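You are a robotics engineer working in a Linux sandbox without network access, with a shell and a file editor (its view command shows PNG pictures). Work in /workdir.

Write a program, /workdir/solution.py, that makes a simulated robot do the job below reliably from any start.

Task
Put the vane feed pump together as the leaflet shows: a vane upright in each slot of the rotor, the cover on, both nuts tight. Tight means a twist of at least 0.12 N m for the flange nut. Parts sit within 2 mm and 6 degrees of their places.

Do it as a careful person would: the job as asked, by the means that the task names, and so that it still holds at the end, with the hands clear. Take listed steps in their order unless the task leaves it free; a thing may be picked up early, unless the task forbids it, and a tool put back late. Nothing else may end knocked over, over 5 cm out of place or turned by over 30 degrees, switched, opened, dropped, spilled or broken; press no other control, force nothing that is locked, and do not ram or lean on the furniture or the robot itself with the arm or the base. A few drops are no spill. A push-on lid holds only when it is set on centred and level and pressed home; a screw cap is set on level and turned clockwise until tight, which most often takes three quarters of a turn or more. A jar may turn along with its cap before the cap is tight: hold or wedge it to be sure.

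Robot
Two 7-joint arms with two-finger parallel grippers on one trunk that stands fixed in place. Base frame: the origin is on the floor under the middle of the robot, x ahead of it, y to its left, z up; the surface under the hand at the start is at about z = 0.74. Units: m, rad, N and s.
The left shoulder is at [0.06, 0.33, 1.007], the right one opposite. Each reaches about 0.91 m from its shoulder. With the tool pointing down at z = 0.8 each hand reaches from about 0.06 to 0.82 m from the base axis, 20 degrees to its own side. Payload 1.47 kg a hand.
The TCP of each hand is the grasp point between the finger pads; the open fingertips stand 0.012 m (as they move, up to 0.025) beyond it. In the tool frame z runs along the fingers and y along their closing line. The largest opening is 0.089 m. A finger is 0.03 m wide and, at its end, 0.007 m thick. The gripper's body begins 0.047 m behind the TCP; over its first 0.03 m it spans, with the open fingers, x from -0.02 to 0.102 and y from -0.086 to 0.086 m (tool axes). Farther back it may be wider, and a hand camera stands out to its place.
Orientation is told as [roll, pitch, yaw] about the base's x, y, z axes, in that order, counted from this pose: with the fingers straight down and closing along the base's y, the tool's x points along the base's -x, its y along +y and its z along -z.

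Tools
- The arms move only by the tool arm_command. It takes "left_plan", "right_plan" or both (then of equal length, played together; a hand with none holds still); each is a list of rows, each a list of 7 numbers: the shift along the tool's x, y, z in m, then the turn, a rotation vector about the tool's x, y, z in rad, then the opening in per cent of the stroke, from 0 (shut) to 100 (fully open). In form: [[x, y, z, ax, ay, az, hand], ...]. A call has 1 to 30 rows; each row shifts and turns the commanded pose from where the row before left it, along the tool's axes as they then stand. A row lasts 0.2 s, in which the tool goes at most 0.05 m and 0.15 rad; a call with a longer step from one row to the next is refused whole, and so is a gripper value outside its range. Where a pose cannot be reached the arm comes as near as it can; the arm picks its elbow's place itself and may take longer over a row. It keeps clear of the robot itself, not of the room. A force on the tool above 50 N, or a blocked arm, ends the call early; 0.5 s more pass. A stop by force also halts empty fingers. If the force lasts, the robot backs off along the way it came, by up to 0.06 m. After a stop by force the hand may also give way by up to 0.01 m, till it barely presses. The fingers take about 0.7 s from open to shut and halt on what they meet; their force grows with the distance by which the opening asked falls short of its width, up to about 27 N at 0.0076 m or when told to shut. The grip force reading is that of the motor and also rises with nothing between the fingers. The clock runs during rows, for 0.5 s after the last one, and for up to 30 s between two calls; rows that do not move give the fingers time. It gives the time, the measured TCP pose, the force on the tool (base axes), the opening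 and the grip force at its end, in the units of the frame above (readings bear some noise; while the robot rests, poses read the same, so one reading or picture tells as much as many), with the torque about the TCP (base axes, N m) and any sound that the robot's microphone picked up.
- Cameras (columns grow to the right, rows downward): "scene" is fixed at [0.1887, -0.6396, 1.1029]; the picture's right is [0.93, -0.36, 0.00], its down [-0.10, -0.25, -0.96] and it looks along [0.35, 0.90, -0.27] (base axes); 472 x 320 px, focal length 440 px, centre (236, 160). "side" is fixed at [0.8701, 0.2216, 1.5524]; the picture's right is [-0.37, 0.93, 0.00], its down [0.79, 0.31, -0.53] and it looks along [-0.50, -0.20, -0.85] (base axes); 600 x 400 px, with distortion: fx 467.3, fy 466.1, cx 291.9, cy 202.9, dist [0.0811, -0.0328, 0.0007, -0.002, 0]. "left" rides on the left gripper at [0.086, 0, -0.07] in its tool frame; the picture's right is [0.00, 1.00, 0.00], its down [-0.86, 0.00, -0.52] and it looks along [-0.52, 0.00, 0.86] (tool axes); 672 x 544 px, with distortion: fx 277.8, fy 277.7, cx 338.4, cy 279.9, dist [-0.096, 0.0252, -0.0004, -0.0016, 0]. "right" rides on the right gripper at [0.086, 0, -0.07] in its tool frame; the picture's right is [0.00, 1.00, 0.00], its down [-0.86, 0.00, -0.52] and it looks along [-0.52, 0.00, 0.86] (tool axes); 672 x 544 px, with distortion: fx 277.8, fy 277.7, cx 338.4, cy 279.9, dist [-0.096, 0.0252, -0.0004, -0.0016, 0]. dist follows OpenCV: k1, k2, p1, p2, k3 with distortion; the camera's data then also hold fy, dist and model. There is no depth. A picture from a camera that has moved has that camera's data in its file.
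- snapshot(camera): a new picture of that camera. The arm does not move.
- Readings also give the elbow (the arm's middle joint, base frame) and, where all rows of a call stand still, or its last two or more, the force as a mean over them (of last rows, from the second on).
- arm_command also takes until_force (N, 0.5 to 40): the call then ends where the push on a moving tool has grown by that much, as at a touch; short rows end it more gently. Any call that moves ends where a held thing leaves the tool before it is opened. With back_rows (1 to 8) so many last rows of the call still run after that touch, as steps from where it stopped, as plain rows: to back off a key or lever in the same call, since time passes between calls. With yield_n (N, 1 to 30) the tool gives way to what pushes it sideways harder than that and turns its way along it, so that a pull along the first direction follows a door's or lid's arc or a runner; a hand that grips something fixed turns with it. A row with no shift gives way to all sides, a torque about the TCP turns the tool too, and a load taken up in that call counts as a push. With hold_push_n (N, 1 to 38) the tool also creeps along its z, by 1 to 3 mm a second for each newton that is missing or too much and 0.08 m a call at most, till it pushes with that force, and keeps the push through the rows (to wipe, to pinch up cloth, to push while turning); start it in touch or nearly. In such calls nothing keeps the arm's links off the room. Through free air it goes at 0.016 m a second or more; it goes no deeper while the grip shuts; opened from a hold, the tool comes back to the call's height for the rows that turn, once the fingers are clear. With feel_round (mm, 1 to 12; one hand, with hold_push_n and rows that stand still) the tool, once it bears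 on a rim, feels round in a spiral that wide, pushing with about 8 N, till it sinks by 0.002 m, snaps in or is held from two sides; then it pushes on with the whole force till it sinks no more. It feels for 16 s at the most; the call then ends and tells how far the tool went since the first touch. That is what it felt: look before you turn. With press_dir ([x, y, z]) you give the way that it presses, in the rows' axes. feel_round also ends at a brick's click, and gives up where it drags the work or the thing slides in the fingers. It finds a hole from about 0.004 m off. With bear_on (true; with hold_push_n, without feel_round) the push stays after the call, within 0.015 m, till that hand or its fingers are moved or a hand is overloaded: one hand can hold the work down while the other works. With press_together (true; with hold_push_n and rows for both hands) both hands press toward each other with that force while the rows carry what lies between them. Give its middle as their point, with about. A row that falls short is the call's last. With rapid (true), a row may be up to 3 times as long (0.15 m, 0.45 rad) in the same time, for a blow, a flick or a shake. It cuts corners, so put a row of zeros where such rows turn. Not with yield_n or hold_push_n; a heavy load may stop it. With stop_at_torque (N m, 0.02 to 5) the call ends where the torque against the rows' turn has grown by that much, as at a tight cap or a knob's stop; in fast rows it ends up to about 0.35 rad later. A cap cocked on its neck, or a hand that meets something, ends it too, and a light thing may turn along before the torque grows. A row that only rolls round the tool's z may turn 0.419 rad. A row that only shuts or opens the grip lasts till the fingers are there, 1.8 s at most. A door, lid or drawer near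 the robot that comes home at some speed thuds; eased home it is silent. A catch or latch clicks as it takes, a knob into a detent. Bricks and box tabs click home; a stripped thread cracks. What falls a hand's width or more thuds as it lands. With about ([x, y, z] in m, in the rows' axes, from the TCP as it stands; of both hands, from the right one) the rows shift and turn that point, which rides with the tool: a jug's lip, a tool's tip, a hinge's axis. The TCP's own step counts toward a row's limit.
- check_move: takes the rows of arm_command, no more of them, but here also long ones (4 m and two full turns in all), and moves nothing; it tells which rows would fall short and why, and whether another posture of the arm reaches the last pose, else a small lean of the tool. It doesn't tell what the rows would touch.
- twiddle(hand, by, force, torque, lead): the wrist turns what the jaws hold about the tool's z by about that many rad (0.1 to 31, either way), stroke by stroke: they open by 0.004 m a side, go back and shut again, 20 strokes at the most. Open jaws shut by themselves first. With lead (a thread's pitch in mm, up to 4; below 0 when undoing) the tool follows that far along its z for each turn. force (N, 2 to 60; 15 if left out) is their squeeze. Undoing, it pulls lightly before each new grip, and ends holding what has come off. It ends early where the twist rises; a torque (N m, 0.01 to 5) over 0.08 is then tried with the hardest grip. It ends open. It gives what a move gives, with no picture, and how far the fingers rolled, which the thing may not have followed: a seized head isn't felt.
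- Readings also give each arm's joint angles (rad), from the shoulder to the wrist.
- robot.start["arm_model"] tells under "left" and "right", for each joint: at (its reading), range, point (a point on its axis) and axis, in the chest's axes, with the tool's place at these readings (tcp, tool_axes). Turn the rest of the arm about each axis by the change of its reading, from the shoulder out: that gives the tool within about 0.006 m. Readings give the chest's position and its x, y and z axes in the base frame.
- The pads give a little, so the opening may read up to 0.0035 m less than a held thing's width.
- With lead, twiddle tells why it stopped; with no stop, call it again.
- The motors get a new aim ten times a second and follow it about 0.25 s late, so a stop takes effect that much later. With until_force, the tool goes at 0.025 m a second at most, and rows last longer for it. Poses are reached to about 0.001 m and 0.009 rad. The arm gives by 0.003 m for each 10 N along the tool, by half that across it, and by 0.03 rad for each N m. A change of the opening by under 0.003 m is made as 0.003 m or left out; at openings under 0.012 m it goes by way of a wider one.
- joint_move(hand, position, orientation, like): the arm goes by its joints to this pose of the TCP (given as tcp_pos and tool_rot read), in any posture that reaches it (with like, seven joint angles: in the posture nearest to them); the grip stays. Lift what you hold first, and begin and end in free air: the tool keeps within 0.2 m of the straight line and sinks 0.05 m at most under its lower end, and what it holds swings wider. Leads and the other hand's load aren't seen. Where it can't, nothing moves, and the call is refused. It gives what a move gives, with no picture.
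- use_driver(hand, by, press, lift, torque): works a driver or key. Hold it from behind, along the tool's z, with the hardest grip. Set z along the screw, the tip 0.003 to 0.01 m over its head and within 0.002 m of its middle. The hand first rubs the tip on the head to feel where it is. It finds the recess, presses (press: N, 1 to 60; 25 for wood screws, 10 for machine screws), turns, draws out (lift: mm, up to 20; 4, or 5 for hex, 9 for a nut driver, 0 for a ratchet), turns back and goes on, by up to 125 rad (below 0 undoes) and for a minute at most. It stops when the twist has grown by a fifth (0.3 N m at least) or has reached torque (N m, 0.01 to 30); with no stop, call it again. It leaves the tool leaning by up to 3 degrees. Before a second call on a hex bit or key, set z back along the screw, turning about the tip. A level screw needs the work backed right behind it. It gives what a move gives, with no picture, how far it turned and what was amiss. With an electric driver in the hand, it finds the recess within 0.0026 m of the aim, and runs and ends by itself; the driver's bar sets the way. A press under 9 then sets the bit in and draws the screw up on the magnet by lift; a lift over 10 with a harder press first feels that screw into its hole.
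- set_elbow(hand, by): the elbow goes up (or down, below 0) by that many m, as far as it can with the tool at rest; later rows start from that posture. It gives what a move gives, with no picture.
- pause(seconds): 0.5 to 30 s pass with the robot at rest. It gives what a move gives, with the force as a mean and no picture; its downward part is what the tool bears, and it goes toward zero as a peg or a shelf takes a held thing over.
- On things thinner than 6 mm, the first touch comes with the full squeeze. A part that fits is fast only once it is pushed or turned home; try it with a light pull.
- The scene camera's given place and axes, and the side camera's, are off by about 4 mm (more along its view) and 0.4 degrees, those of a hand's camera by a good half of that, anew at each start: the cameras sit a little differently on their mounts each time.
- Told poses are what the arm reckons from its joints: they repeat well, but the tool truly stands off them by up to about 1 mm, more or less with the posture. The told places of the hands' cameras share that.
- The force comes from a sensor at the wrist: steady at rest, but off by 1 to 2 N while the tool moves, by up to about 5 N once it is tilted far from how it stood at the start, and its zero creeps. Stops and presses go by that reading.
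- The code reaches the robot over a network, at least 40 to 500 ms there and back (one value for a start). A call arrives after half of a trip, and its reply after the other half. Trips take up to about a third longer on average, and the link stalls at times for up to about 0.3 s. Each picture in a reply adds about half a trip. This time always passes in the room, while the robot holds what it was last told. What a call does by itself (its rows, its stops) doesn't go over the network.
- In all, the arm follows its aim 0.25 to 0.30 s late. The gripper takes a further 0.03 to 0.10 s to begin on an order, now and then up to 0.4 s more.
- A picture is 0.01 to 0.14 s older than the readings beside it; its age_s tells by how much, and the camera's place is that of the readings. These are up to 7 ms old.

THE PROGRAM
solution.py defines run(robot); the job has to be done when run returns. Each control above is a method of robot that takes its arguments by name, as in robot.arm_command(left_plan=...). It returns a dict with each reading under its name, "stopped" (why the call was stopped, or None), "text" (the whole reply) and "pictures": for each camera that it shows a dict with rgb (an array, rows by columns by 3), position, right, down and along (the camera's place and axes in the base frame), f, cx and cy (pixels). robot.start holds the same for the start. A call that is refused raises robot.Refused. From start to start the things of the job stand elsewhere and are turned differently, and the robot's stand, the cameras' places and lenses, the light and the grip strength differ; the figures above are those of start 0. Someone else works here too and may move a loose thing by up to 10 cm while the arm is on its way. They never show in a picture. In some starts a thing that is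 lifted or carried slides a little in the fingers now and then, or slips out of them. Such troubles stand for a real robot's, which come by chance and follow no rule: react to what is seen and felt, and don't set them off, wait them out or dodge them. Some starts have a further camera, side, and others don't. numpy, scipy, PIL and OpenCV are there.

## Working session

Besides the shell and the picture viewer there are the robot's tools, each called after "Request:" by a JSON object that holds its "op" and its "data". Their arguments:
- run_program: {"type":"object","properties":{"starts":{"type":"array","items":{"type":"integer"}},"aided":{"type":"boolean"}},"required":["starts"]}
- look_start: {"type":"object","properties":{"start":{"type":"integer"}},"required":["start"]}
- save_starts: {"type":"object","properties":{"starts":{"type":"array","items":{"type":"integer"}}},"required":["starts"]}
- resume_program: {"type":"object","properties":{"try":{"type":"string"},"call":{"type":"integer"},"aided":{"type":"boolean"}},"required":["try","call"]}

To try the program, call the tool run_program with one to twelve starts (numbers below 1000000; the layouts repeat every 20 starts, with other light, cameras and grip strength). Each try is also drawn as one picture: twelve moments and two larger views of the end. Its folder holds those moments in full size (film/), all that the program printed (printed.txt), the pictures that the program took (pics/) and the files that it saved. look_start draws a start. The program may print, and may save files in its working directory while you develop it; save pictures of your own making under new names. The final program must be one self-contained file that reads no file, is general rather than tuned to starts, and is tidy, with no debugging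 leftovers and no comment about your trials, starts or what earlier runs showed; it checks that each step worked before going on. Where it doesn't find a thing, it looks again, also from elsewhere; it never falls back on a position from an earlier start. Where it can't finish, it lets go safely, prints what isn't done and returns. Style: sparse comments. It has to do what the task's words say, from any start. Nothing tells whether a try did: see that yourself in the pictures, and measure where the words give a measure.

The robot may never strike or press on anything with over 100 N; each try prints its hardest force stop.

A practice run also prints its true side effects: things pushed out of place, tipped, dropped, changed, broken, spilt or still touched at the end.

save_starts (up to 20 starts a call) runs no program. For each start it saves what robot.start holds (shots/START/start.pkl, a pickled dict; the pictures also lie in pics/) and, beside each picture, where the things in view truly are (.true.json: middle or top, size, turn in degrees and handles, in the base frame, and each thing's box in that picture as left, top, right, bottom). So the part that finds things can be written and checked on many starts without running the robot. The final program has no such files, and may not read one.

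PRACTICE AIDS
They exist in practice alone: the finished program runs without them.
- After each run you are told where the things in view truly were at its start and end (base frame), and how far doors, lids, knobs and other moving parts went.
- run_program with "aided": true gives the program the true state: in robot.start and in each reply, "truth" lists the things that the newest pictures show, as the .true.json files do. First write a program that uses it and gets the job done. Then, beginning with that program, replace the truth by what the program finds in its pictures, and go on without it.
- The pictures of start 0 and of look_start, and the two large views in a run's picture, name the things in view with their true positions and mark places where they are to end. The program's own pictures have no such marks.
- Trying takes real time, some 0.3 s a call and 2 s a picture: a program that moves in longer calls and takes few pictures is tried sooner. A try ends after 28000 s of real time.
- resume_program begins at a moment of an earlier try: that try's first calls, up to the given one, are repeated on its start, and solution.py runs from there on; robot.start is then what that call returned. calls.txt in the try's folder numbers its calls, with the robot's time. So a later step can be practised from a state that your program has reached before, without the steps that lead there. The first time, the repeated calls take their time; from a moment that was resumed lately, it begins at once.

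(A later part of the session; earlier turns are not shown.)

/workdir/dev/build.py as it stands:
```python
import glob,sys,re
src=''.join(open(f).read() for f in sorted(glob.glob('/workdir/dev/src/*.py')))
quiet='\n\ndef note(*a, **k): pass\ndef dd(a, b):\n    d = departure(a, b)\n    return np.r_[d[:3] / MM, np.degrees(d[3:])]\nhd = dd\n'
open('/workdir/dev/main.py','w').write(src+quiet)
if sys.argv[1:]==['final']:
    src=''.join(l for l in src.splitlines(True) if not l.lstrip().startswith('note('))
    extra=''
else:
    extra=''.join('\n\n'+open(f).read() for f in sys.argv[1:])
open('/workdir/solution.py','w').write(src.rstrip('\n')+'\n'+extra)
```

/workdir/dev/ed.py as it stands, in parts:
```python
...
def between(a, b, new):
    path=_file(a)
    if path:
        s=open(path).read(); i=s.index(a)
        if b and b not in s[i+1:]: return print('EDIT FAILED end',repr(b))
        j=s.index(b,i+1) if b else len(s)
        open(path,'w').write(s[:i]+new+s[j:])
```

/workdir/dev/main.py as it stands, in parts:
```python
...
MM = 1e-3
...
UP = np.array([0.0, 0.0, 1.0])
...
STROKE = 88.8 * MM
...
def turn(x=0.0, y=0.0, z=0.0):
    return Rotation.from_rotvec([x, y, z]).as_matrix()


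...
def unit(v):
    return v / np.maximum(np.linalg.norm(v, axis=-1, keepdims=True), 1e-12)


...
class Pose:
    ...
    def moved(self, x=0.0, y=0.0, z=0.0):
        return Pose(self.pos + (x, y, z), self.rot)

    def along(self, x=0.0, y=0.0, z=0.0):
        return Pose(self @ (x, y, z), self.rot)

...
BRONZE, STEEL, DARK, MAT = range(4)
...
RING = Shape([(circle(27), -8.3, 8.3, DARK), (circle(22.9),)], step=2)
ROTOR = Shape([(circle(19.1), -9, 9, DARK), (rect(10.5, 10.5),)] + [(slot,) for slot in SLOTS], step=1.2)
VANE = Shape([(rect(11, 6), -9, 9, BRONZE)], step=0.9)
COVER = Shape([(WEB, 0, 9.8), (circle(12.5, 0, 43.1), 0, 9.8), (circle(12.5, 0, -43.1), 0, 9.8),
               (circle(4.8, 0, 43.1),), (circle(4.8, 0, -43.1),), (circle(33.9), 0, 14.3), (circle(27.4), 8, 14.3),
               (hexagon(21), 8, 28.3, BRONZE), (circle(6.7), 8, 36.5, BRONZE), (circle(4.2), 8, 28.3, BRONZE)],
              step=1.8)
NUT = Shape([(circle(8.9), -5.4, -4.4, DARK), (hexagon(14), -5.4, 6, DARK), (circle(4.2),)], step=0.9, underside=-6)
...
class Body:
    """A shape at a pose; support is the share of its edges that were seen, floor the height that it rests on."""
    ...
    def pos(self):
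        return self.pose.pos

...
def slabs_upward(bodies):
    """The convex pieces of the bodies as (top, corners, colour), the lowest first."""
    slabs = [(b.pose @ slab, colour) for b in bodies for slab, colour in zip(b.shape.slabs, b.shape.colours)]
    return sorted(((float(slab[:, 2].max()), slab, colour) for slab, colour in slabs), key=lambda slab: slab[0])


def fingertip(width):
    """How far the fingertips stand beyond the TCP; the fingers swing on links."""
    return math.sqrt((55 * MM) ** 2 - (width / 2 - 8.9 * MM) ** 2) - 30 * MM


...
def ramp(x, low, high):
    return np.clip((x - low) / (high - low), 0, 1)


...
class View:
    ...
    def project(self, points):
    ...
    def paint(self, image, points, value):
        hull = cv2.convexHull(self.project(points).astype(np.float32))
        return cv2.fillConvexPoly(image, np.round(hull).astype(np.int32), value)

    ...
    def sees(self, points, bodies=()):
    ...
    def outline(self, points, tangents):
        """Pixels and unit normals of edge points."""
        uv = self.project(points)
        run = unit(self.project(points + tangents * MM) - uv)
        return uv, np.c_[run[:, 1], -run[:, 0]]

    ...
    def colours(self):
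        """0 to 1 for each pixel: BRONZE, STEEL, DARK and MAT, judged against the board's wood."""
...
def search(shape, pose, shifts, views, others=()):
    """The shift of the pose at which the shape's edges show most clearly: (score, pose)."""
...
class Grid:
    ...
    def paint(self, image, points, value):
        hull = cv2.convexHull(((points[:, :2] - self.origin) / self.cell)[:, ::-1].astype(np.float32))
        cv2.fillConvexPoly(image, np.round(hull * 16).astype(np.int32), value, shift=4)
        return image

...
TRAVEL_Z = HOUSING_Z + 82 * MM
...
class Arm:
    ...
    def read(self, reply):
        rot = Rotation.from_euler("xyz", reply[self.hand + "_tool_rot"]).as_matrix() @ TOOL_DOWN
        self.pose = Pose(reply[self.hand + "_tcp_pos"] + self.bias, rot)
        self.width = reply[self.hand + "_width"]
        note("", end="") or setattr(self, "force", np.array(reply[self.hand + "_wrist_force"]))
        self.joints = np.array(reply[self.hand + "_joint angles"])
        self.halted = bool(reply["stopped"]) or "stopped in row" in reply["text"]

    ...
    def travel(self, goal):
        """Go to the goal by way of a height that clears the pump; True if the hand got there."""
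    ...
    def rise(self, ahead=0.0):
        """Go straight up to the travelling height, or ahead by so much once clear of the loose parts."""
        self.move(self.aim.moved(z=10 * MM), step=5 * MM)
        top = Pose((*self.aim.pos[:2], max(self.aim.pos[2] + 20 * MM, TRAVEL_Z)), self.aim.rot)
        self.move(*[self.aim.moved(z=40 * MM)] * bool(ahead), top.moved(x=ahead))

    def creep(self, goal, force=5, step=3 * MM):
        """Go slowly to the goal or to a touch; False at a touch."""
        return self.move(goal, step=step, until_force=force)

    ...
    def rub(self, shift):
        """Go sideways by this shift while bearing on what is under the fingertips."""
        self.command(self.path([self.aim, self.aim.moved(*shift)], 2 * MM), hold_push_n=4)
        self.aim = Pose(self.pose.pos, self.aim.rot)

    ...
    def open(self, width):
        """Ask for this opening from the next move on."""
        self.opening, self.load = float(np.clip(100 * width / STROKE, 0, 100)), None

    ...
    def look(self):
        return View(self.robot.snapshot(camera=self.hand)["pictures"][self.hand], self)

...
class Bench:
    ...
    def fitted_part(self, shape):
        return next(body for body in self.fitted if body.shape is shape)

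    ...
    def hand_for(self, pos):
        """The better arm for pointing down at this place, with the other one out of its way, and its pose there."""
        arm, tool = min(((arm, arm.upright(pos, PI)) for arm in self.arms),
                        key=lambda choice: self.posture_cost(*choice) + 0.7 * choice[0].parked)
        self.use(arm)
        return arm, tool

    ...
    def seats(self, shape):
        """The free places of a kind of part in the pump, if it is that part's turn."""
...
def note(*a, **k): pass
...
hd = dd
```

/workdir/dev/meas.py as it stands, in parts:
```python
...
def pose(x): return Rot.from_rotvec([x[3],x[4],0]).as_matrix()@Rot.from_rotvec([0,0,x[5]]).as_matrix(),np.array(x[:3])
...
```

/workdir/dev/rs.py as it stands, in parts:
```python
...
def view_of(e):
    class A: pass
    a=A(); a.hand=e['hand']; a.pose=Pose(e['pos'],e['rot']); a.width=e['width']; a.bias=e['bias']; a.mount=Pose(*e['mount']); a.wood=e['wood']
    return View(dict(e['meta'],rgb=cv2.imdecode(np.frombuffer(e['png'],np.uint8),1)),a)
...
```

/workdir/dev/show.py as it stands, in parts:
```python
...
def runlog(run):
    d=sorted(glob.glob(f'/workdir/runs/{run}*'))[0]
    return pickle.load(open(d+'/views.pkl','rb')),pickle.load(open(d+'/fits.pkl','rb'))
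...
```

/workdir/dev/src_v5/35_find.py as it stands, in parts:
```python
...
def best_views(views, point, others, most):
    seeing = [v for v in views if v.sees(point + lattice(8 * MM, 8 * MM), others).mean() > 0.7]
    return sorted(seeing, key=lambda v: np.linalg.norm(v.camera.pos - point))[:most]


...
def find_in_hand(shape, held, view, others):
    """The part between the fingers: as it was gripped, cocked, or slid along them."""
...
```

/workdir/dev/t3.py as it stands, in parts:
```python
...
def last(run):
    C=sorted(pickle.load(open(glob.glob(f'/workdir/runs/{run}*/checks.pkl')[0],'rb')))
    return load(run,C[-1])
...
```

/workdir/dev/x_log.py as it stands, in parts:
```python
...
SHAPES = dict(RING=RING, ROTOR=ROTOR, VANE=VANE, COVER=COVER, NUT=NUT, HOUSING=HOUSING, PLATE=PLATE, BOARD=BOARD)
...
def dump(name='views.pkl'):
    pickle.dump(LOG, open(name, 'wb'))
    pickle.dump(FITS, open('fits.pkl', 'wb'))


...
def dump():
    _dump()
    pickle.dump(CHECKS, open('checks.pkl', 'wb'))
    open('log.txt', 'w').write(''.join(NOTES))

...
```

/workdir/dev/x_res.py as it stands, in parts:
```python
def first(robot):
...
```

View /workdir/runs/040_start80/film.png

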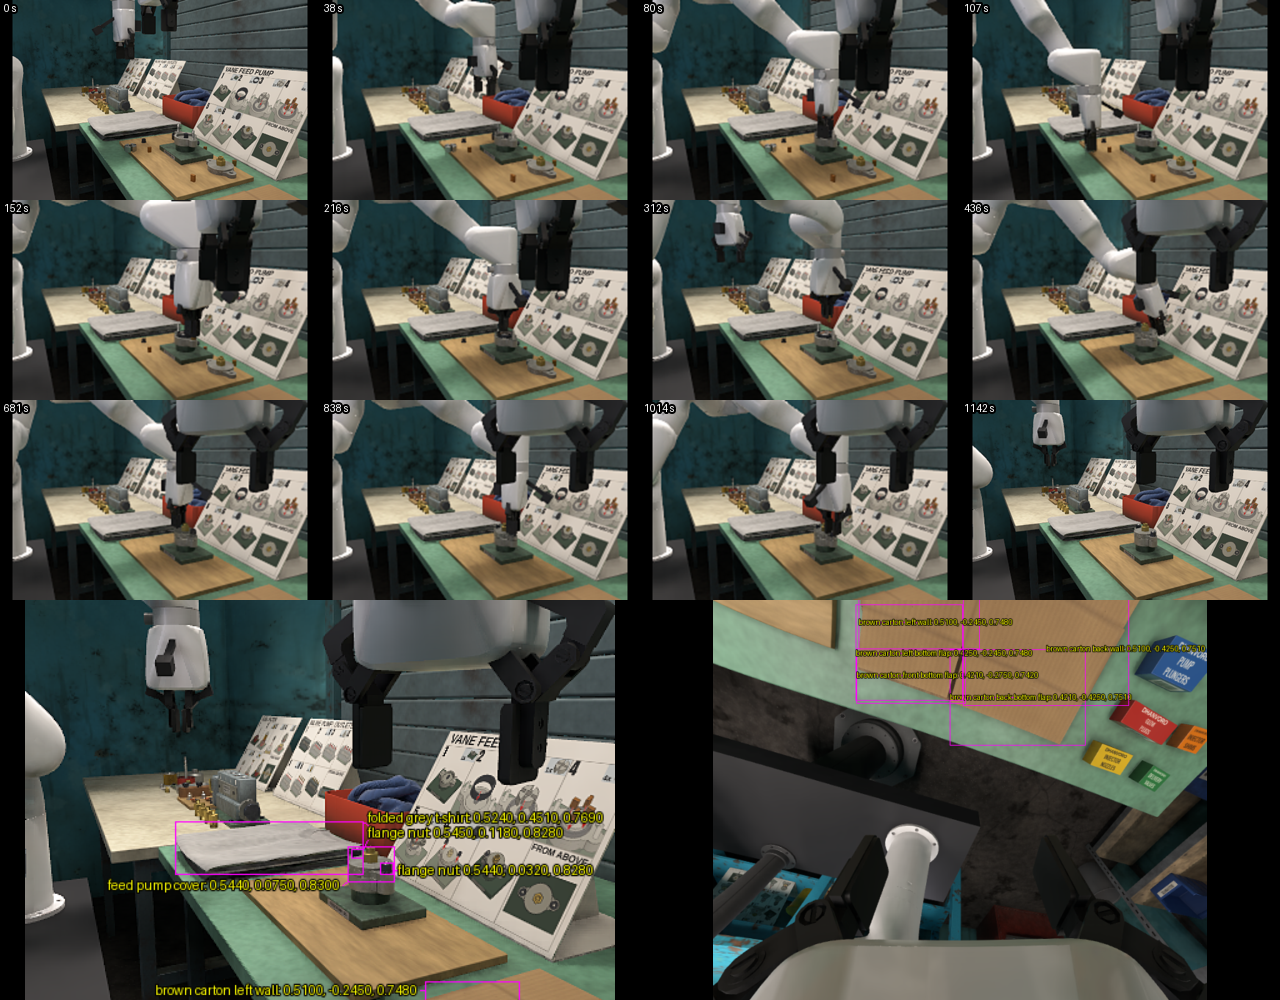

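```bash
cd /workdir/dev; cat > x_nudge.py <<'E'
def vanes_true(robot):
    t = robot.last.get('truth')
    return str(t)[:0]
def run(robot):
    fitter = first(robot)
    bench = fitter.bench
    rotor = bench.fitted_part(ROTOR)
    seat = min(bench.seats(VANE), key=lambda s: s.pos[0])
    out = unit((seat.pos - rotor.pos) * (1, 1, 0))
    arm, tool = bench.hand_for((*seat.pos[:2], TRAVEL_Z))
    arm.open(STROKE); arm.travel(tool.along(x=-25 * MM)); arm.look()
    for k in range(2):
        corner = np.array([-12.5 * MM, 6 * MM, fingertip(0) - 0.5 * MM])
        rot = tool.rot @ turn(x=0.2, y=0.25)
        spot = rotor.pos + out * (21 - 4 * k) * MM + UP * 9 * MM
        at = Pose(spot - rot @ corner, rot)
        arm.open(0)
        arm.travel(at.moved(z=15 * MM))
        arm.creep(at.moved(z=-4 * MM), force=3, step=1.5 * MM)
        note('on top', hd(at, arm.pose), arm.force, arm.halted)
        arm.rub(-out * 7 * MM)
        note('rubbed', hd(at, arm.pose), arm.force)
        arm.rise()
        arm.open(STROKE); arm.travel(tool.along(x=-25 * MM)); arm.look()
    print(''.join(NOTES))
    dump()
E
./res 039_start68 110 x_nudge.py
```

```text
(no output)
```

Request:
{"op": "resume_program", "data": {"try": "039_start68", "call": 110, "aided": true}}

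```text
start 68: the program ran to its end; ended at 254 s after 18 calls; force stops 0; side effects: none; picture: runs/041_start68/film.png
truly, at the start (base frame, m): liner ring middle [0.652, 0.115, 0.761], turned -26.0 degrees; slotted rotor middle [0.546, 0.088, 0.761], turned 153.0 degrees; bronze vane middle [0.551, -0.172, 0.761], turned -142.0 degrees; bronze vane middle [0.492, -0.03, 0.761], turned -128.0 degrees; bronze vane middle [0.47, 0.129, 0.761], turned 40.0 degrees; bronze vane middle [0.559, -0.14, 0.761], turned 16.0 degrees; feed pump cover middle [0.671, -0.215, 0.768], turned 99.0 degrees; flange nut middle [0.432, 0.051, 0.746], turned 147.0 degrees; flange nut middle [0.51, -0.228, 0.758], turned -42.0 degrees; feed pump housing middle [0.595, -0.025, 0.795], turned -90.0 degrees; short job board middle [0.56, -0.025, 0.746], turned -90.0 degrees; brown carton left bottom flap middle [0.475, -0.345, 0.748], turned to 0.0 degrees (shut 90.0, open 0.0); folded grey t-shirt middle [0.574, 0.351, 0.769], turned -89.0 degrees; brown carton front bottom flap middle [0.471, -0.375, 0.742], turned to 0.0 degrees (shut 90.0, open 0.0); brown carton left wall middle [0.56, -0.345, 0.748], turned to 2.0 degrees (shut 90.0, open 0.0); folded grey t-shirt middle [0.591, 0.356, 0.749], turned -91.0 degrees
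truly, at the end (base frame, m): liner ring middle [0.596, -0.025, 0.811], turned -46.0 degrees; slotted rotor middle [0.598, -0.025, 0.811], turned 90.0 degrees; bronze vane middle [0.551, -0.172, 0.761], turned -142.0 degrees; bronze vane middle [0.584, -0.025, 0.811], turned 180.0 degrees; bronze vane middle [0.47, 0.129, 0.761], turned 40.0 degrees; bronze vane middle [0.559, -0.14, 0.761], turned 17.0 degrees; feed pump cover middle [0.671, -0.215, 0.768], turned 98.0 degrees; flange nut middle [0.432, 0.051, 0.746], turned 147.0 degrees; flange nut middle [0.51, -0.228, 0.758], turned -41.0 degrees; feed pump housing middle [0.595, -0.025, 0.795], turned -90.0 degrees; short job board middle [0.56, -0.025, 0.746], turned -90.0 degrees; feed pump leaflet middle [0.861, -0.058, 0.873], turned -80.0 degrees; brown carton left bottom flap middle [0.475, -0.345, 0.748], turned to 0.0 degrees (shut 90.0, open 0.0); brown carton front bottom flap middle [0.471, -0.375, 0.742], turned to 0.0 degrees (shut 90.0, open 0.0); brown carton back bottom flap middle [0.471, -0.525, 0.751], turned to 0.0 degrees (shut 90.0, open 0.0); brown carton left wall middle [0.56, -0.345, 0.748], turned to 2.0 degrees (shut 90.0, open 0.0)
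truly, parts that move: brown carton left bottom flap turns from 90 (shut) to 0 (open) degrees: 0 at the start, 0 to 0 on the way, 0 at the end; brown carton front bottom flap turns from 90 (shut) to 0 (open) degrees: 0 at the start, 0 to 0 on the way, 0 at the end; brown carton left wall turns from 90 (shut) to 0 (open) degrees: 2 at the start, 2 to 2 on the way, 2 at the end; brown carton left top flap turns from 90 (shut) to 0 (open) degrees: 0 at the start, 0 to 0 on the way, 0 at the end; brown carton front top flap turns from 90 (shut) to 0 (open) degrees: 0 at the start, 0 to 0 on the way, 0 at the end; brown carton back bottom flap turns from 90 (shut) to 0 (open) degrees: 0 at the start, 0 to 0 on the way, 0 at the end
  TRUE [(180, 18.0, 0.811, 0)]
[v0]on top [-0.48  0.03  0.15 -0.09  0.37  0.21] [-0.9  0.5  1.5] True
rubbed [ 6.12 -0.37 -0.05 -0.09  0.37  0.21] [-1.9  0.1  3. ]
  TRUE [(-176, 14.0, 0.811, 0)]
[v1]on top [ 0.12  0.43 -0.25 -0.13  0.32  0.1 ] [-0.6  0.2  0.8] True
rubbed [ 7.12  0.43 -0.15 -0.13  0.32  0.1 ] [-2.   0.3  2.9]
  TRUE [(180, 14.0, 0.811, 0)]
[v2]
```

```bash
cd /workdir/dev; ./lg 039_start79 'DROP|PUSH|plan_|spot|PUT|dragged|on top|NO PLAN|HINT|not there|at part|gripped' | sed -n 25,110p | cut -c1-150; cat show.py mont.py
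```

```text
 spot vane [424.9 -62.99 761.] 0.0 0.83 False
<102><102>VANE plan_fit left [424.9 -62.99 761.] tilt 0 cost 0.59 grip 0.0 lift 8.11
<107> at part [-0.43 0.54 0.88 0.23 0.29 0.18] False
 gripped 6.0 6.0 [0.1 0. -0.2]
 DROP [420.82 -63.17 864.51]
 spot vane [377.31 -76.61 743.] 90.0 0.97 False
<116><116>VANE plan_fit left [470.88 138.51 760.97] tilt 0 cost 1.8 grip 0.3 lift 8.11
<121> at part [-0.13 -0.03 1.17 0. 0.29 0.1] False
 gripped 6.0 6.0 [0.5 -0.4 0.4]
 DROP [474.25 123.04 892.]
 spot vane [471.73 137.68 761.] 0.0 0.84 False
<131><131>VANE plan_fit left [471.73 137.68 761.] tilt 0 cost 1.79 grip 0.3 lift 8.11
<136> at part [-0.45 -0.2 1.67 -0.11 0.29 -0.08] False
 gripped 6.0 6.0 [0.3 -0.1 0.]
 DROP [474.81 122.45 892.]
 spot vane [471.96 138.17 761.] 0.0 0.83 False
<146><146>VANE plan_fit left [471.96 138.17 761.] tilt 0 cost 1.77 grip 0.3 lift 8.11
<151> at part [0.23 0.91 0.86 -0.05 0.17 0.27] False
 gripped 6.0 6.0 [0.4 -0.2 0.]
<171><171>VANE plan_fit left [389.01 139.65 748.96] tilt 0 cost 2.01 grip 1.5 lift 5.11
<176> at part [-0.36 -0.19 0.5 0. 0.12 -0.19] False
 gripped 6.0 6.0 [0.3 -0.1 -0.2]
<196><196>VANE plan_stand left [377.31 -76.61 743.] tilt 90 cost 0.94 grip 0 lift 0.0
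<201> at part [-0.1 0.82 0.19 0. -0.23 0.07] False
 gripped 11.2 11.0 [-0.3 1. 2.8]
 DROP [516.38 58.17 980.]
 spot vane [503.79 62.76 773.72] 53.83 0.84 True
<211><211>VANE plan_stand left [384.62 -1.04 743.] tilt 90 cost 1.14 grip 0 lift 0.0
<216> at part [0.52 0.27 0.76 0. -0.11 0.01] False
 gripped 11.2 11.0 [0.5 -0.2 0.]
 DROP [492.08 45.18 959.05]
 spot vane [355.58 89.81 742.99] 90.0 0.98 False
<226><226>VANE plan_stand left [355.58 89.81 742.99] tilt 90 cost 0.58 grip 0 lift 0.0
<231> at part [-0.53 -0.85 -0.44 0.23 0.17 0.34] False
 gripped 11.2 11.0 [0.5 0.1 0.5]
 DROP [515.82 57.84 962.29]
 spot vane [444.22 62.4 755.] 90.0 0.97 False
<245><245>VANE plan_stand left [444.22 62.4 755.] tilt 90 cost 0.64 grip 0 lift 0.0
<250> at part [1.16 -0.81 0.67 0.11 -0.11 -0.19] False
 gripped 11.6 11.0 [-0.1 -0.1 0.1]
 DROP [515.81 57.92 979.69]
 spot vane [502.49 76.51 770.56] 80.0 0.73 True
<263><263>VANE plan_shift left [503.79 62.76 773.72] tilt 54 cost 16.84 grip 10.24 lift 0.0
<265><265>VANE plan_stand right [504.69 61.01 778.57] tilt 90 cost 10.18 grip 4.8 lift 0.0
[v64] not there [-1.1 -0.01 -1.26 -0. 3.42 0.] 0.45
 spot vane [503.98 59.72 768.5] 90.0 0.7 False
<273><273>VANE plan_shift left [503.98 59.72 768.5] tilt 90 cost 14.51 grip 10.52 lift 0.0
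<279> at part [0.26 0.83 -0.24 -0.29 0.23 0.46] False
 gripped 0.0 18.0 [-0.3 -0.4 0.1]
 spot vane [509.49 61.01 768.5] 90.0 0.74 False
<290><290>VANE plan_shift left [502.49 76.51 770.56] tilt 80 cost 10.83 grip 9.49 lift 0.0
<292><292>VANE plan_stand right [502.32 77.7 768.5] tilt 90 cost 4.33 grip 2 lift 0.0
<298> at part [-1.24 -0.27 -0.75 0.29 0.23 0.26] False
 gripped 11.2 11.0 [0.6 0.2 -0.1]
<317><317>VANE plan_fit right [537.9 66. 829.] tilt 0 cost 0.55 grip 0.0 lift 8.11
<321> at part [0.32 -0.26 0.16 -0. 0.52 -0.09] False
 gripped 6.0 6.0 [0.6 -0.1 -0.1]
<326> DROP [541.9 74.48 892.]
 spot vane [512.01 142.54 768.5] 90.0 0.81 False
<331><331>VANE plan_stand right [512.01 142.54 768.5] tilt 90 cost 1.23 grip 0 lift 0.0
<336> at part [1.28 -0.35 -0.33 0.12 0.29 -0.25] False
 gripped 11.2 11.0 [0.4 -0.1 -0.1]
 DROP [533.68 89.24 979.86]
 spot vane [517.38 100.58 774.5] 0.0 0.65 False
<349><349>NO PLAN
 spot vane [509.83 60.44 768.52] 90.0 0.82 False
 spot vane [517.89 100.25 774.55] 0.0 0.67 False
<359>NO PLAN
 spot vane [508.83 60.28 770.06] 93.73 0.76 True
 spot vane [517.49 100.13 774.53] 0.0 0.6 False
<369>VANE plan_drag right [508.83 60.28 770.06] tilt 94 cost 17.01 grip 2.75 lift 0.0
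<371><371>NO PLAN
 spot vane [509.44 60.18 770.22] 86.58 0.67 True
 spot vane [517.78 100.29 775.51] 2.03 0.6 True
<381>VANE plan_shift left [517.78 100.29 775.51] tilt 2 cost 16.76 grip 9.81 lift 0.0
[v96] not there [-0.08 -0.56 -0.08 0.61 -0.28 -0.35] 0.45
<384><384>NO PLAN
 HINT [518.22 100.25 774.53] 0.53
 spot vane [509.15 59.76 773.84] 54.24 0.75 True
 spot vane [517.95 99.97 774.5] 0.0 0.56 False
<398>NO PLAN
 HINT [518.35 100.12 774.53] 0.4
 spot vane [509.18 59.86 773.56] 56.27 0.62 True
<412>VANE plan_drag right [509.18 59.86 773.56] tilt 56 cost 18.93 grip 2.75 lift 0.0
<415><415>NO PLAN
 spot vane [509.72 60.53 768.53] 90.0 0.58 False
"""show.py run view[:shape]... -> crops with the fitted outlines"""
from main import *
import pickle,sys,glob
from mont import mont
np.set_printoptions(precision=2,suppress=True,linewidth=200)
SH=dict(RING=RING,ROTOR=ROTOR,VANE=VANE,COVER=COVER,NUT=NUT,HOUSING=HOUSING,PLATE=PLATE,BOARD=BOARD)
class A: pass
def runlog(run):
    d=sorted(glob.glob(f'/workdir/runs/{run}*'))[0]
    return pickle.load(open(d+'/views.pkl','rb')),pickle.load(open(d+'/fits.pkl','rb'))
def view_of(e,bias=None):
    a=A(); a.hand=e['hand']; a.pose=Pose(e['pos'],e['rot']); a.width=e['width']; a.bias=e['bias']; a.mount=Pose(*e['mount']); a.wood=e['wood']
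    v=View(dict(e['meta'],rgb=cv2.imdecode(np.frombuffer(e['png'],np.uint8),1)),a)
    if bias is not None: a.bias=bias
    return v
def bgr(v): return np.ascontiguousarray(v.image.astype(np.uint8)[...,::-1])
def crop(v,centre,half=40,zoom=6,edges=(),gamma=0.7):
    c=np.round(v.project(np.asarray(centre))).astype(int)
    im=cv2.copyMakeBorder(bgr(v),400,400,400,400,0); c=np.clip(c,-300,[970,840])
    im=im[c[1]-half+400:c[1]+half+400,c[0]-half+400:c[0]+half+400]
    im=(255*(cv2.resize(im,None,fx=zoom,fy=zoom,interpolation=cv2.INTER_CUBIC)/255.)**gamma).astype('uint8')
    for pts,col in zip(edges,[(0,0,255),(0,255,0),(255,128,0),(0,255,255)]*9):
        for p in (v.project(pts)-c+half+0.5)*zoom-0.5:
            cv2.circle(im,tuple(np.round(p*16).astype(int)),12,col,-1,cv2.LINE_AA,4)
    return im
def tile(L,F,k,half=60,size=420,draw=True):
    v=view_of(L[k]); fs=[f for f in F if f['at']==k][-4:]
    E=[visible_edges(SH[f['shape']],Pose(*f['pose']),v,[Body(SH[n],Pose(p,r)) for n,p,r in f['others']])[0] for f in fs]
    small=[f for f in fs if f['shape']!='HOUSING']
    c=small[0]['pose'][0] if small else v.tool@(0,0,0.035)
    im=crop(v,c,half,size/2/half,E if draw else ())
    cv2.putText(im,str(k),(4,16),0,0.6,(0,255,255),2)
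    return im
if __name__=='__main__':
    L,F=runlog(sys.argv[1]); ims=[]
    for a in sys.argv[2:]:
        k,*h=a.split(':')
        if h and h[0]=='full': ims.append(bgr(view_of(L[int(k)])))
        else: ims.append(tile(L,F,int(k),int(h[0]) if h else 60,draw=len(h)<2))
    mont(ims,min(len(ims),3 if ims[0].shape[1]<500 else 2))
import cv2,numpy as np,sys
def mont(ims,cols,out='/workdir/dev/m0.png',scale=1):
    ims=[cv2.imread(i) if isinstance(i,str) else i for i in ims]
    h=max(i.shape[0] for i in ims); w=max(i.shape[1] for i in ims)
    ims=[cv2.copyMakeBorder(i,0,h-i.shape[0],0,w-i.shape[1],0) for i in ims]
    while len(ims)%cols: ims.append(np.zeros_like(ims[0]))
    m=np.vstack([np.hstack(ims[i:i+cols]) for i in range(0,len(ims),cols)])
    if scale!=1: m=cv2.resize(m,None,fx=scale,fy=scale,interpolation=cv2.INTER_AREA if scale<1 else cv2.INTER_CUBIC)
    cv2.imwrite(out,m)
if __name__=='__main__':
    mont(sys.argv[3:],int(sys.argv[1]),scale=float(sys.argv[2]))
```

```bash
cd /workdir/dev; ./lg 039_start74 'DROP|PUSH|plan_|spot|PUT|dragged|on top|NO PLAN|HINT|not there|SEATED|gone' | sed -n '/COVER plan/,$p' | cut -c1-130 | head -150
```

```text
<583><583>COVER plan_fit right [519.48 -215.28 751.98] tilt 0 cost 2.53 grip 0.0 lift 0.0
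 DROP [519.45 -214.99 862.55]
 spot cover [525.68 -214.35 751.88] 0.01 0.86 False
<598><598>COVER plan_fit right [525.68 -214.35 751.88] tilt 0 cost 1.83 grip 0.0 lift 0.0
<620><620>FLANGE NUT plan_fit right [356.27 -80.66 757.99] tilt 0 cost 1.42 grip 0.0 lift 0.0
 DROP [393.97 -72.59 892.]
 spot flange nut [374.77 -79.73 758.] 0.0 0.86 False
<635><635>FLANGE NUT plan_fit right [374.77 -79.73 758.] tilt 0 cost 1.41 grip 0.0 lift 0.0
<645> DROP [492.68 -32.75 885.28]
 spot flange nut [329.85 -143.15 748.03] 99.7 0.76 False
<653><653>FLANGE NUT plan_fit right [403.15 -266.94 757.97] tilt 0 cost 1.51 grip 0.0 lift 0.0
 DROP [494.61 -118.1 871.91]
 spot flange nut [451.32 -155.62 760.03] 99.69 0.74 False
<674><674>FLANGE NUT plan_stand right [451.32 -155.62 760.03] tilt 100 cost 0.78 grip 0 lift 0.0
 DROP [451.76 -163.2 897.87]
 spot flange nut [500.96 -166.81 760.57] 93.96 0.61 False
<689><689>FLANGE NUT plan_stand right [500.96 -166.81 760.57] tilt 94 cost 0.95 grip 0 lift 0.0
<710><710>FLANGE NUT plan_fit left [473.86 -63.24 832.3] tilt 0 cost 4.67 grip 2.0 lift 0.0
<733><733>FLANGE NUT plan_shift left [329.85 -143.15 748.03] tilt 100 cost 1.53 grip 0.91 lift 0.0
 DROP [319.53 -137.31 817.09]
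 spot flange nut [332.31 -163.94 748.03] 99.69 0.56 False
<749><749>FLANGE NUT plan_shift left [332.31 -163.94 748.03] tilt 100 cost 0.89 grip 0.12 lift 0.0
[v156] not there [-0.01 0.14 -0.11 -0. -1.05 0.18] 0.44
<754> HINT [491.17 -120.81 829.65] 0.47
 spot flange nut [331.29 -163.96 748.03] 99.69 0.61 False
<758>FLANGE NUT plan_shift left [331.29 -163.96 748.03] tilt 100 cost 0.86 grip 0.12 lift 0.0
[v160] not there [-0.54 0.26 -0.25 -0. -3.3 0.56] 0.48
<763> HINT [491.9 -32.64 827.8] 0.45
 HINT [332.41 -163.79 748.03] 0.55
 HINT [331.96 -164.56 748.03] 0.46
 HINT [495.01 -73.86 849.38] 0.53
 spot flange nut [336.54 -164.19 748.57] 93.97 0.56 False
<789>FLANGE NUT plan_shift left [336.54 -164.19 748.57] tilt 94 cost 2.68 grip 1.96 lift 0.0
[v175] not there [-0.24 -0.54 0.11 -0.37 -0. -0.03] 0.43
<794> HINT [491.55 -121.61 831.11] 0.46
 HINT [331.5 -163.86 748.03] 0.41
 HINT [331.72 -164.61 748.02] 0.38
 spot flange nut [493.58 -115.46 829.81] 92.26 0.55 True
<816>FLANGE NUT plan_shift left [493.58 -115.46 829.81] tilt 92 cost 2.85 grip 1.29 lift 0.0
[v187] not there [-0.23 -0.25 -0.73 0.21 1.93 6.56] 0.24
<818> HINT [493.2 -77.06 846.3] 0.47
 HINT [336.59 -163.74 748.57] 0.4
 HINT [331.38 -164.6 748.03] 0.39
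 HINT [494.14 -71.99 849.38] 0.52
 HINT [491.08 -121.68 831.23] 0.47
 HINT [338.01 -163.35 748.03] 0.42
 spot flange nut [491.99 -73.75 849.48] 147.13 0.6 True
<863>FLANGE NUT plan_topple right [491.99 -73.75 849.48] tilt 147 cost 7.52 grip 3 lift 5.28
[v211] not there [0.11 -0.52 0.27 0.87 -1.24 -6.93] 0.39
<867> HINT [331.87 -164.28 748.03] 0.45
 HINT [491.24 -115.14 829.76] 0.53
 HINT [498.8 -8.7 774.59] 0.4
 HINT [332.13 -164.39 748.03] 0.42
 HINT [496.64 -115.58 830.39] 0.35
 HINT [442.33 -136.95 774.08] 0.35
 HINT [264.49 -6.37 746.] 0.35
 spot flange nut [495.73 -112.73 835.81] 147.76 0.57 True
<927>FLANGE NUT plan_topple right [495.73 -112.73 835.81] tilt 148 cost 1.61 grip 0 lift 5.09
<942> HINT [332.01 -163.78 748.57] 0.47
 spot flange nut [493.91 -71.83 854.5] 180.0 0.63 False
<946>FLANGE NUT plan_topple right [493.91 -71.83 854.5] tilt 180 cost 4.87 grip 3 lift 4.73
[v247] not there [-1.31 2.98 0.6 -0. -0. 5.32] 0.3
<950> HINT [331.88 -164.08 748.03] 0.4
 HINT [490.32 -115.05 830.61] 0.39
 HINT [268.03 4.02 748.57] 0.39
 HINT [488.11 -119.02 829.83] 0.42
 HINT [267.59 -9.8 748.57] 0.41
 HINT [489.71 -119.51 830.37] 0.5
 HINT [332.63 -163.96 748.03] 0.41
 HINT [490.23 -116.46 829.85] 0.43
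 HINT [521.93 -61.65 834.87] 0.4
 HINT [501.91 -134.14 774.77] 0.37
<1029> HINT [494.66 -31.31 837.46] 0.36
 HINT [336.87 -163.28 748.57] 0.41
 spot flange nut [437.03 156.91 748.88] 140.88 0.6 True
FLANGE NUT plan_shift left [437.03 156.91 748.88] tilt 141 cost 6.56 grip 0.06 lift 0.0
[v290] not there [-0.04 -3.01 -2.36 1.65 0.01 0.35] 0.13
<1039> HINT [512.16 -20.48 774.07] 0.34
 HINT [494.16 -118.07 835.51] 0.33
 spot flange nut [336.57 -164.28 748.57] 93.96 0.58 False
<1047>FLANGE NUT plan_shift left [336.57 -164.28 748.57] tilt 94 cost 1.75 grip 1.0 lift 0.0
[v296] not there [0.06 -0.08 -0.14 -6.38 0. -0.44] 0.47
<1052> HINT [268.77 -116.97 748.57] 0.35
 HINT [403.12 162.22 748.03] 0.31
 HINT [494.18 -117.4 829.83] 0.51
 HINT [331.48 -167.97 748.03] 0.43
 HINT [532.46 -71.68 818.03] 0.33
 HINT [722.4 83.09 748.03] 0.48
 HINT [498.35 -117.9 830.37] 0.54
 HINT [336.61 -161.39 748.57] 0.46
 HINT [527.42 -73.4 774.08] 0.38
 HINT [491.77 -119.55 830.7] 0.35
<1133> HINT [336.81 -161.2 746.] 0.41
 HINT [495.11 -114.73 829.83] 0.36
 HINT [533. -68.5 818.57] 0.32
 HINT [692.18 61.86 748.03] 0.44
```

```bash
cd /workdir/dev; python3 build.py final >/dev/null; python3 show.py 039_start74 155:30 156:30 156:30:n 159:30 160:30 160:30:n; ./lg 039_start74 '<749>' 30 | cut -c1-150
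```

```text
<749><749>FLANGE NUT plan_shift left [332.31 -163.94 748.03] tilt 100 cost 0.89 grip 0.12 lift 0.0
[v155] locate [-0.17 -0.06 0.21 -0. -3.23 0.55] 0.57
[v156] not there [-0.01 0.14 -0.11 -0. -1.05 0.18] 0.44
 try flange nut [332. -162.]
 44 [333.54 -163.89 748.58] 94 0.28
 try flange nut [446. -96.]
 88 [446.14 -96.34 774.07] 94 0.22
 396 [445.12 -98.69 761.13] 88 -0.33
 try flange nut [444. -114.]
 88 [442.33 -111.31 774.08] 94 0.2
 660 [443.88 -119.31 760.83] 91 -0.38
 try flange nut [332. -162.]
 44 [333.54 -163.89 748.58] 94 0.28
 try flange nut [272. -110.]
 44 [268.09 -111.64 748.57] 94 0.33
 try flange nut [272. -72.]
 44 [271.29 -68.27 748.57] 94 0.22
 try flange nut [494.24 -118.08]
<754> HINT [491.17 -120.81 829.65] 0.47
[v157][v158] try flange nut [332. -164.]
 44 [331.29 -163.96 748.03] 100 0.61
 try flange nut [516. -18.]
 44 [512.16 -20.48 774.07] 94 0.34
 660 [511.57 -21.93 774.6] 102 0.3
 try flange nut [466. -18.]
 44 [471.02 -13.15 774.07] 94 -0.01
 396 [468.13 -10.72 761.72] 81 -1.0
 try flange nut [332. -164.]
 44 [331.29 -163.96 748.03] 100 0.61
 try flange nut [268. -114.]
```

View /workdir/dev/m0.png

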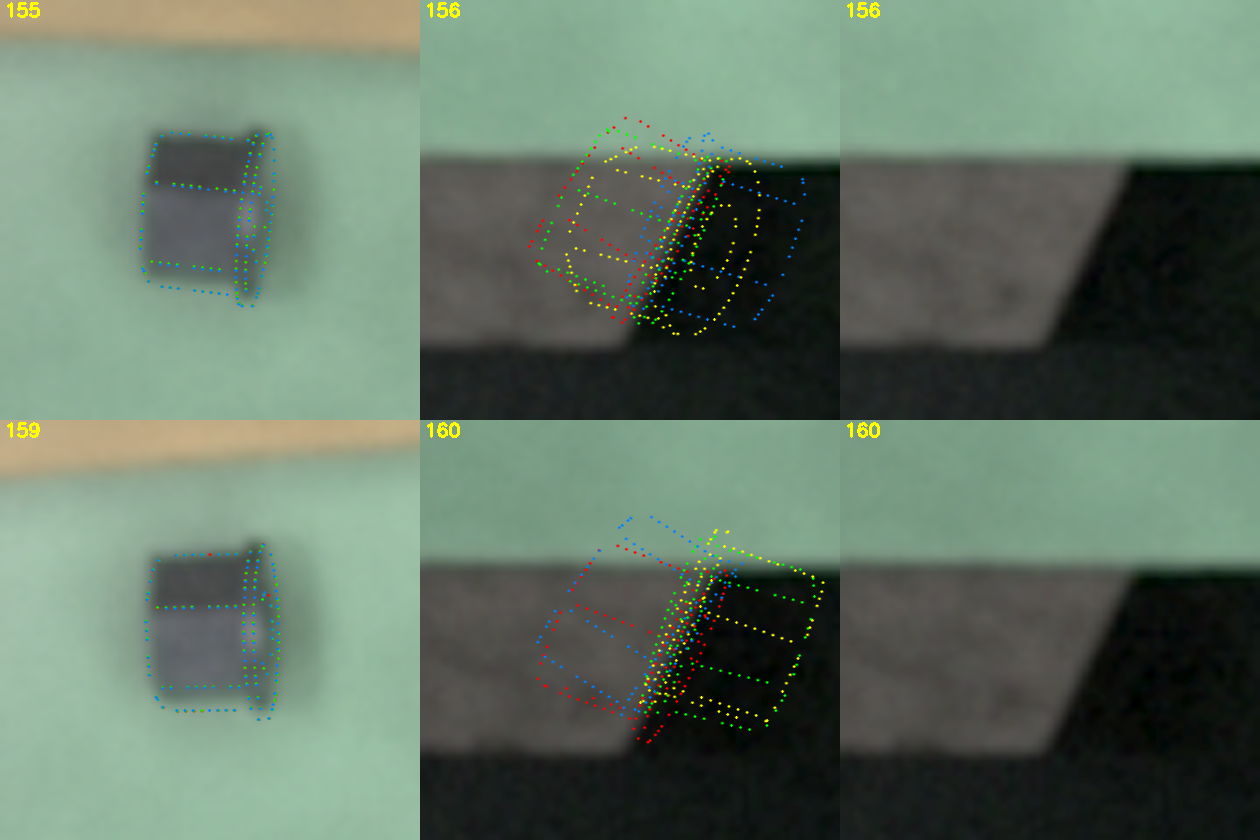

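```bash
cd /workdir/dev; cat > t_loc.py <<'E'
import glob,re,collections
rows=collections.defaultdict(list)
for f in sorted(glob.glob('/workdir/runs/0[234]*/log.txt')):
    txt=open(f).read()
    parts=re.split(r'((?:LINER RING|ROTOR|VANE|COVER|FLANGE NUT) plan_\w+ \w+ \[[^\]]*\] tilt \d+)',txt)
    for head,body in zip(parts[1::2],parts[2::2]):
        name=head.split(' plan')[0]; tilt=int(head.split()[-1]); z=float(head.split(']')[0].split()[-1])
        loc=re.findall(r'(locate|not there) \[[^\]]*\] ([\d.]+)',body)[:2]
        g=re.search(r'gripped ([\d.]+) ([\d.]+)',body)
        ok=g and float(g.group(1))>3
        key=(name,'up' if tilt<45 else 'lying' if tilt<135 else 'head','ok' if ok else 'fail')
        rows[key].append((min(float(s) for _,s in loc) if loc else -1, f.split('/')[3], head.split('[')[1].split(']')[0]))
for k in sorted(rows):
    v=sorted(r[0] for r in rows[k])
    print(k,len(v),v if len(v)<45 else (v[:12],v[len(v)//2]))
for r in rows[('FLANGE NUT','lying','fail')]: print(r)
E
python3 t_loc.py
```

```text
('COVER', 'up', 'ok') 55 ([0.77, 0.77, 0.77, 0.77, 0.78, 0.78, 0.79, 0.79, 0.79, 0.8, 0.8, 0.8], 0.82)
('FLANGE NUT', 'head', 'fail') 3 [0.13, 0.3, 0.39]
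('FLANGE NUT', 'head', 'ok') 1 [0.51]
('FLANGE NUT', 'lying', 'fail') 5 [0.24, 0.43, 0.44, 0.47, 0.48]
('FLANGE NUT', 'lying', 'ok') 13 [0.51, 0.53, 0.55, 0.56, 0.56, 0.61, 0.62, 0.62, 0.68, 0.71, 0.73, 0.78, 0.8]
('FLANGE NUT', 'up', 'fail') 3 [0.04, 0.04, 0.8]
('FLANGE NUT', 'up', 'ok') 68 ([0.62, 0.67, 0.67, 0.71, 0.72, 0.73, 0.73, 0.74, 0.74, 0.75, 0.75, 0.75], 0.8)
('LINER RING', 'lying', 'fail') 4 [0.39, 0.49, 0.5, 0.52]
('LINER RING', 'lying', 'ok') 2 [0.54, 0.63]
('LINER RING', 'up', 'fail') 1 [0.06]
('LINER RING', 'up', 'ok') 46 ([0.64, 0.66, 0.68, 0.69, 0.7, 0.7, 0.7, 0.71, 0.71, 0.73, 0.73, 0.73], 0.75)
('ROTOR', 'lying', 'fail') 38 [0.06, 0.08, 0.08, 0.09, 0.1, 0.1, 0.1, 0.11, 0.12, 0.12, 0.12, 0.12, 0.12, 0.14, 0.15, 0.15, 0.16, 0.16, 0.17, 0.17, 0.18, 0.18, 0.19, 0.2, 0.2, 0.2, 0.21, 0.21, 0.21, 0.21, 0.22, 0.22, 0.23, 0.23, 0.23, 0.26, 0.26, 0.27]
('ROTOR', 'lying', 'ok') 2 [0.57, 0.8]
('ROTOR', 'up', 'fail') 5 [0.05, 0.06, 0.07, 0.08, 0.09]
('ROTOR', 'up', 'ok') 46 ([0.7, 0.73, 0.77, 0.8, 0.81, 0.82, 0.83, 0.83, 0.83, 0.83, 0.83, 0.84], 0.86)
('VANE', 'lying', 'fail') 28 [0.37, 0.45, 0.45, 0.47, 0.49, 0.53, 0.57, 0.61, 0.66, 0.68, 0.7, 0.72, 0.72, 0.74, 0.78, 0.81, 0.83, 0.84, 0.87, 0.87, 0.87, 0.89, 0.94, 0.94, 0.97, 0.98, 0.98, 1.0]
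('VANE', 'lying', 'ok') 84 ([0.53, 0.61, 0.62, 0.64, 0.64, 0.65, 0.66, 0.67, 0.68, 0.69, 0.69, 0.7], 0.78)
('VANE', 'up', 'fail') 51 ([0.02, 0.34, 0.36, 0.42, 0.45, 0.45, 0.47, 0.49, 0.51, 0.54, 0.54, 0.55], 0.69)
('VANE', 'up', 'ok') 206 ([0.5, 0.51, 0.56, 0.62, 0.62, 0.62, 0.66, 0.67, 0.67, 0.69, 0.69, 0.7], 0.89)
(0.44, '039_start74', ' 332.31 -163.94  748.03')
(0.48, '039_start74', ' 331.29 -163.96  748.03')
(0.43, '039_start74', ' 336.54 -164.19  748.57')
(0.24, '039_start74', ' 493.58 -115.46  829.81')
(0.47, '039_start74', ' 336.57 -164.28  748.57')
```

```bash
cd /workdir/dev; cat > e1.py <<'E'
from ed import *
between('def colour_misfit(', 'def find_in_hand(', '''def tints(part, views, others):
    """The mean colours on a small part and round its outline."""
    points, on, off = part.pose @ part.shape.bulk, [np.zeros(4)], [np.zeros(4)]
    for view in views:
        own, shown = view.paint(np.zeros_like(view.clear), part.corners, 1), np.zeros_like(view.clear)
        u, v = np.round(view.project(points[view.sees(points, others)])).astype(int).T
        shown[v, u], known = 1, own.copy()
        for slab in (slab for _, slab, colour in slabs_upward(others) if colour == BRONZE):
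            view.paint(known, slab, 1)
        rim = cv2.dilate(own, None, iterations=5) & ~cv2.dilate(known, None, iterations=2) & view.clear
        on.extend(view.colours[cv2.erode(own, None) & shown > 0])
        off.extend(view.colours[rim > 0])
    return np.mean(on, axis=0), np.mean(off, axis=0)


def colour_misfit(part, views, others, least=0.75):
    """How much bronze is missing on a vane, and how much shows round its outline."""
    if part.shape is not VANE:
        return 0.0
    on, off = tints(part, views, others)
    # On the green mat, bronze looks as pale as wood.
    bronze = max(on[BRONZE], (1 - on[STEEL] - on[MAT]) * ramp(off[MAT], 0.35, 0.6))
    return max(least - bronze, 0.0) + 2 * max(off[BRONZE] - 0.06, 0.0)


''')
E
cat ed.py; python3 e1.py; grep -n "def find_in_hand" src/35_find.py; python3 build.py final
cat > t_tint.py <<'E'
exec(open('/workdir/dev/rs.py').read())
import sys,glob
for d in sorted(glob.glob('/workdir/runs/'+sys.argv[1]+'*')):
    try: L,F=runlog(d.split('/')[-1])
    except Exception: continue
    seen={}
    for f in F:
        if f['shape']=='NUT' and f['support']>0.42 and f['at']>=0:
            b=Body(NUT,Pose(*f['pose']),f['support'])
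            if b.upright and b.pos[2]>0.8 or (b.pose.tilt<0.05 and len(sys.argv)<3): continue
            key=tuple(np.round(b.pos[:2]/0.012).astype(int))
            if len(seen.setdefault(key,[]))>=3 or f['at'] in [s[0] for s in seen[key]]: continue
            others=[Body(SHAPES[n],Pose(p,r)) for n,p,r in f['others']]
            vs=best_views([view_of(e) for e in L[max(0,f['at']-(9 if f['at']==9 else 1)):f['at']+1]],b.pos,others,2)
            if not vs: continue
            on,off=tints(b,vs,others)
            seen[key].append((f['at'],np.round(b.pos/MM),round(f['support'],2),round(on[STEEL],2),round(off[STEEL],2)))
    for k,v in seen.items():
        if v: print(d[-11:],v[0][1],[(s[2],float(s[3]),float(s[4])) for s in v])
E
python3 t_tint.py 039_start74 | sed 's/np.float64//g'; python3 t_tint.py '0[23][48]_start[45][017]' | sed 's/np.float64//g'
```

```text
import glob
def _file(a):
    hits=[f for f in sorted(glob.glob('/workdir/dev/src/*.py')) if a in open(f).read()]
    if len(hits)!=1 or open(hits[0]).read().count(a)!=1:
        print('EDIT FAILED',len(hits),repr(a[:90])); return None
    return hits[0]
def sub(a, b):
    path=_file(a)
    if path: s=open(path).read(); open(path,'w').write(s.replace(a,b))
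def between(a, b, new):
    path=_file(a)
    if path:
        s=open(path).read(); i=s.index(a)
        if b and b not in s[i+1:]: return print('EDIT FAILED end',repr(b))
        j=s.index(b,i+1) if b else len(s)
        open(path,'w').write(s[:i]+new+s[j:])
172:def find_in_hand(shape, held, view, others):
039_start74 [358. -80. 758.] [((0.52), 0.0, 0.0)]
039_start74 [376. -79. 758.] [((0.48), 0.9, 0.0)]
039_start74 [377. -78. 758.] [((0.46), 0.78, 0.0)]
039_start74 [ 330. -143.  748.] [((0.74), 0.86, 0.0), ((0.76), 0.79, 0.0), ((0.64), 0.81, 0.0)]
039_start74 [ 331. -143.  748.] [((0.54), 0.64, 0.0), ((0.71), 0.87, 0.0), ((0.78), 0.88, 0.0)]
039_start74 [ 451. -156.  760.] [((0.74), 0.92, 0.08), ((0.77), 0.95, 0.05), ((0.71), 0.94, 0.02)]
039_start74 [ 448. -156.  760.] [((0.45), 0.76, 0.11)]
039_start74 [ 501. -167.  761.] [((0.61), 0.98, 0.0), ((0.53), 0.98, 0.0), ((0.73), 0.94, 0.0)]
039_start74 [496. -35. 830.] [((0.42), 0.9, 0.51), ((0.42), 1.0, 0.75)]
039_start74 [ 332. -164.  748.] [((0.56), 0.8, 0.0), ((0.57), 0.82, 0.0), ((0.44), 0.83, 0.0)]
039_start74 [ 268. -112.  749.] [((0.43), 0.81, 0.58)]
039_start74 [ 334. -161.  748.] [((0.46), 0.58, 0.0), ((0.48), 0.77, 0.0), ((0.45), 0.64, 0.0)]
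039_start74 [ 442. -137.  774.] [((0.45), 0.47, 0.15)]
039_start74 [496. -76. 850.] [((0.46), 0.14, 0.7), ((0.43), 0.13, 0.7), ((0.44), 0.0, 0.64)]
039_start74 [ 493. -123.  830.] [((0.43), 0.64, 0.53), ((0.45), 0.57, 0.54), ((0.45), 0.13, 0.2)]
039_start74 [439. -88. 763.] [((0.57), 0.2, 0.15)]
039_start74 [439. -90. 763.] [((0.53), 0.19, 0.15)]
039_start74 [490. -78. 848.] [((0.42), 0.03, 0.66), ((0.48), 0.18, 0.86), ((0.49), 0.06, 0.82)]
039_start74 [ 329. -163.  749.] [((0.44), 0.68, 0.08), ((0.45), 0.6, 0.05), ((0.48), 0.64, 0.04)]
039_start74 [ 493. -114.  830.] [((0.42), 0.93, 0.75), ((0.5), 0.87, 0.63), ((0.51), 0.86, 0.63)]
039_start74 [491. -10. 775.] [((0.44), 0.53, 0.32)]
039_start74 [499.  -9. 775.] [((0.5), 0.48, 0.3)]
039_start74 [499. -75. 849.] [((0.62), 0.54, 0.85)]
039_start74 [ 498. -123.  830.] [((0.52), 0.32, 0.55), ((0.43), 0.84, 0.38), ((0.64), 0.27, 0.7)]
039_start74 [268.   3. 749.] [((0.48), 0.93, 0.64)]
039_start74 [268. -10. 749.] [((0.51), 0.94, 0.5)]
039_start74 [270.  -7. 748.] [((0.43), 0.79, 0.46)]
039_start74 [ 485. -119.  830.] [((0.42), 0.99, 0.64)]
039_start74 [437. 157. 749.] [((0.7), 0.35, 0.21)]
039_start74 [431. 172. 750.] [((0.45), 0.95, 0.18)]
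039_start74 [ 269. -117.  749.] [((0.45), 0.95, 0.47)]
039_start74 [722.  83. 748.] [((0.58), 0.93, 0.6)]
039_start74 [692.  62. 748.] [((0.44), 0.96, 0.51)]
039_start74 [687.  60. 749.] [((0.45), 0.95, 0.45)]
028_start40 [640. 155. 748.] [((0.64), 0.0, 0.0), ((0.74), 0.46, 0.0), ((0.75), 0.79, 0.0)]
028_start40 [550. 215. 760.] [((0.62), 0.92, 0.0), ((0.56), 0.92, 0.0), ((0.59), 0.89, 0.0)]
028_start41 [588.  22. 749.] [((0.57), 0.02, 0.0), ((0.8), 0.92, 0.0), ((0.76), 0.92, 0.0)]
028_start41 [501. 115. 760.] [((0.74), 0.95, 0.0), ((0.55), 0.95, 0.0), ((0.62), 0.89, 0.0)]
028_start41 [503. 113. 761.] [((0.53), 0.87, 0.0)]
028_start51 [ 317. -150.  746.] [((0.47), 0.02, 0.0)]
028_start51 [371. -61. 758.] [((0.53), 0.91, 0.0)]
034_start47 [383.  99. 746.] [((0.49), 0.0, 0.0)]
034_start57 [ 445. -151.  748.] [((0.7), 0.0, 0.0), ((0.82), 0.93, 0.0), ((0.64), 0.74, 0.0)]
034_start57 [ 386. -119.  749.] [((0.64), 0.0, 0.0), ((0.68), 0.97, 0.0), ((0.67), 0.77, 0.0)]
034_start57 [ 445. -150.  748.] [((0.68), 0.88, 0.0)]
034_start57 [470. -61. 760.] [((0.76), 0.95, 0.0), ((0.8), 0.96, 0.0), ((0.86), 0.92, 0.0)]
```

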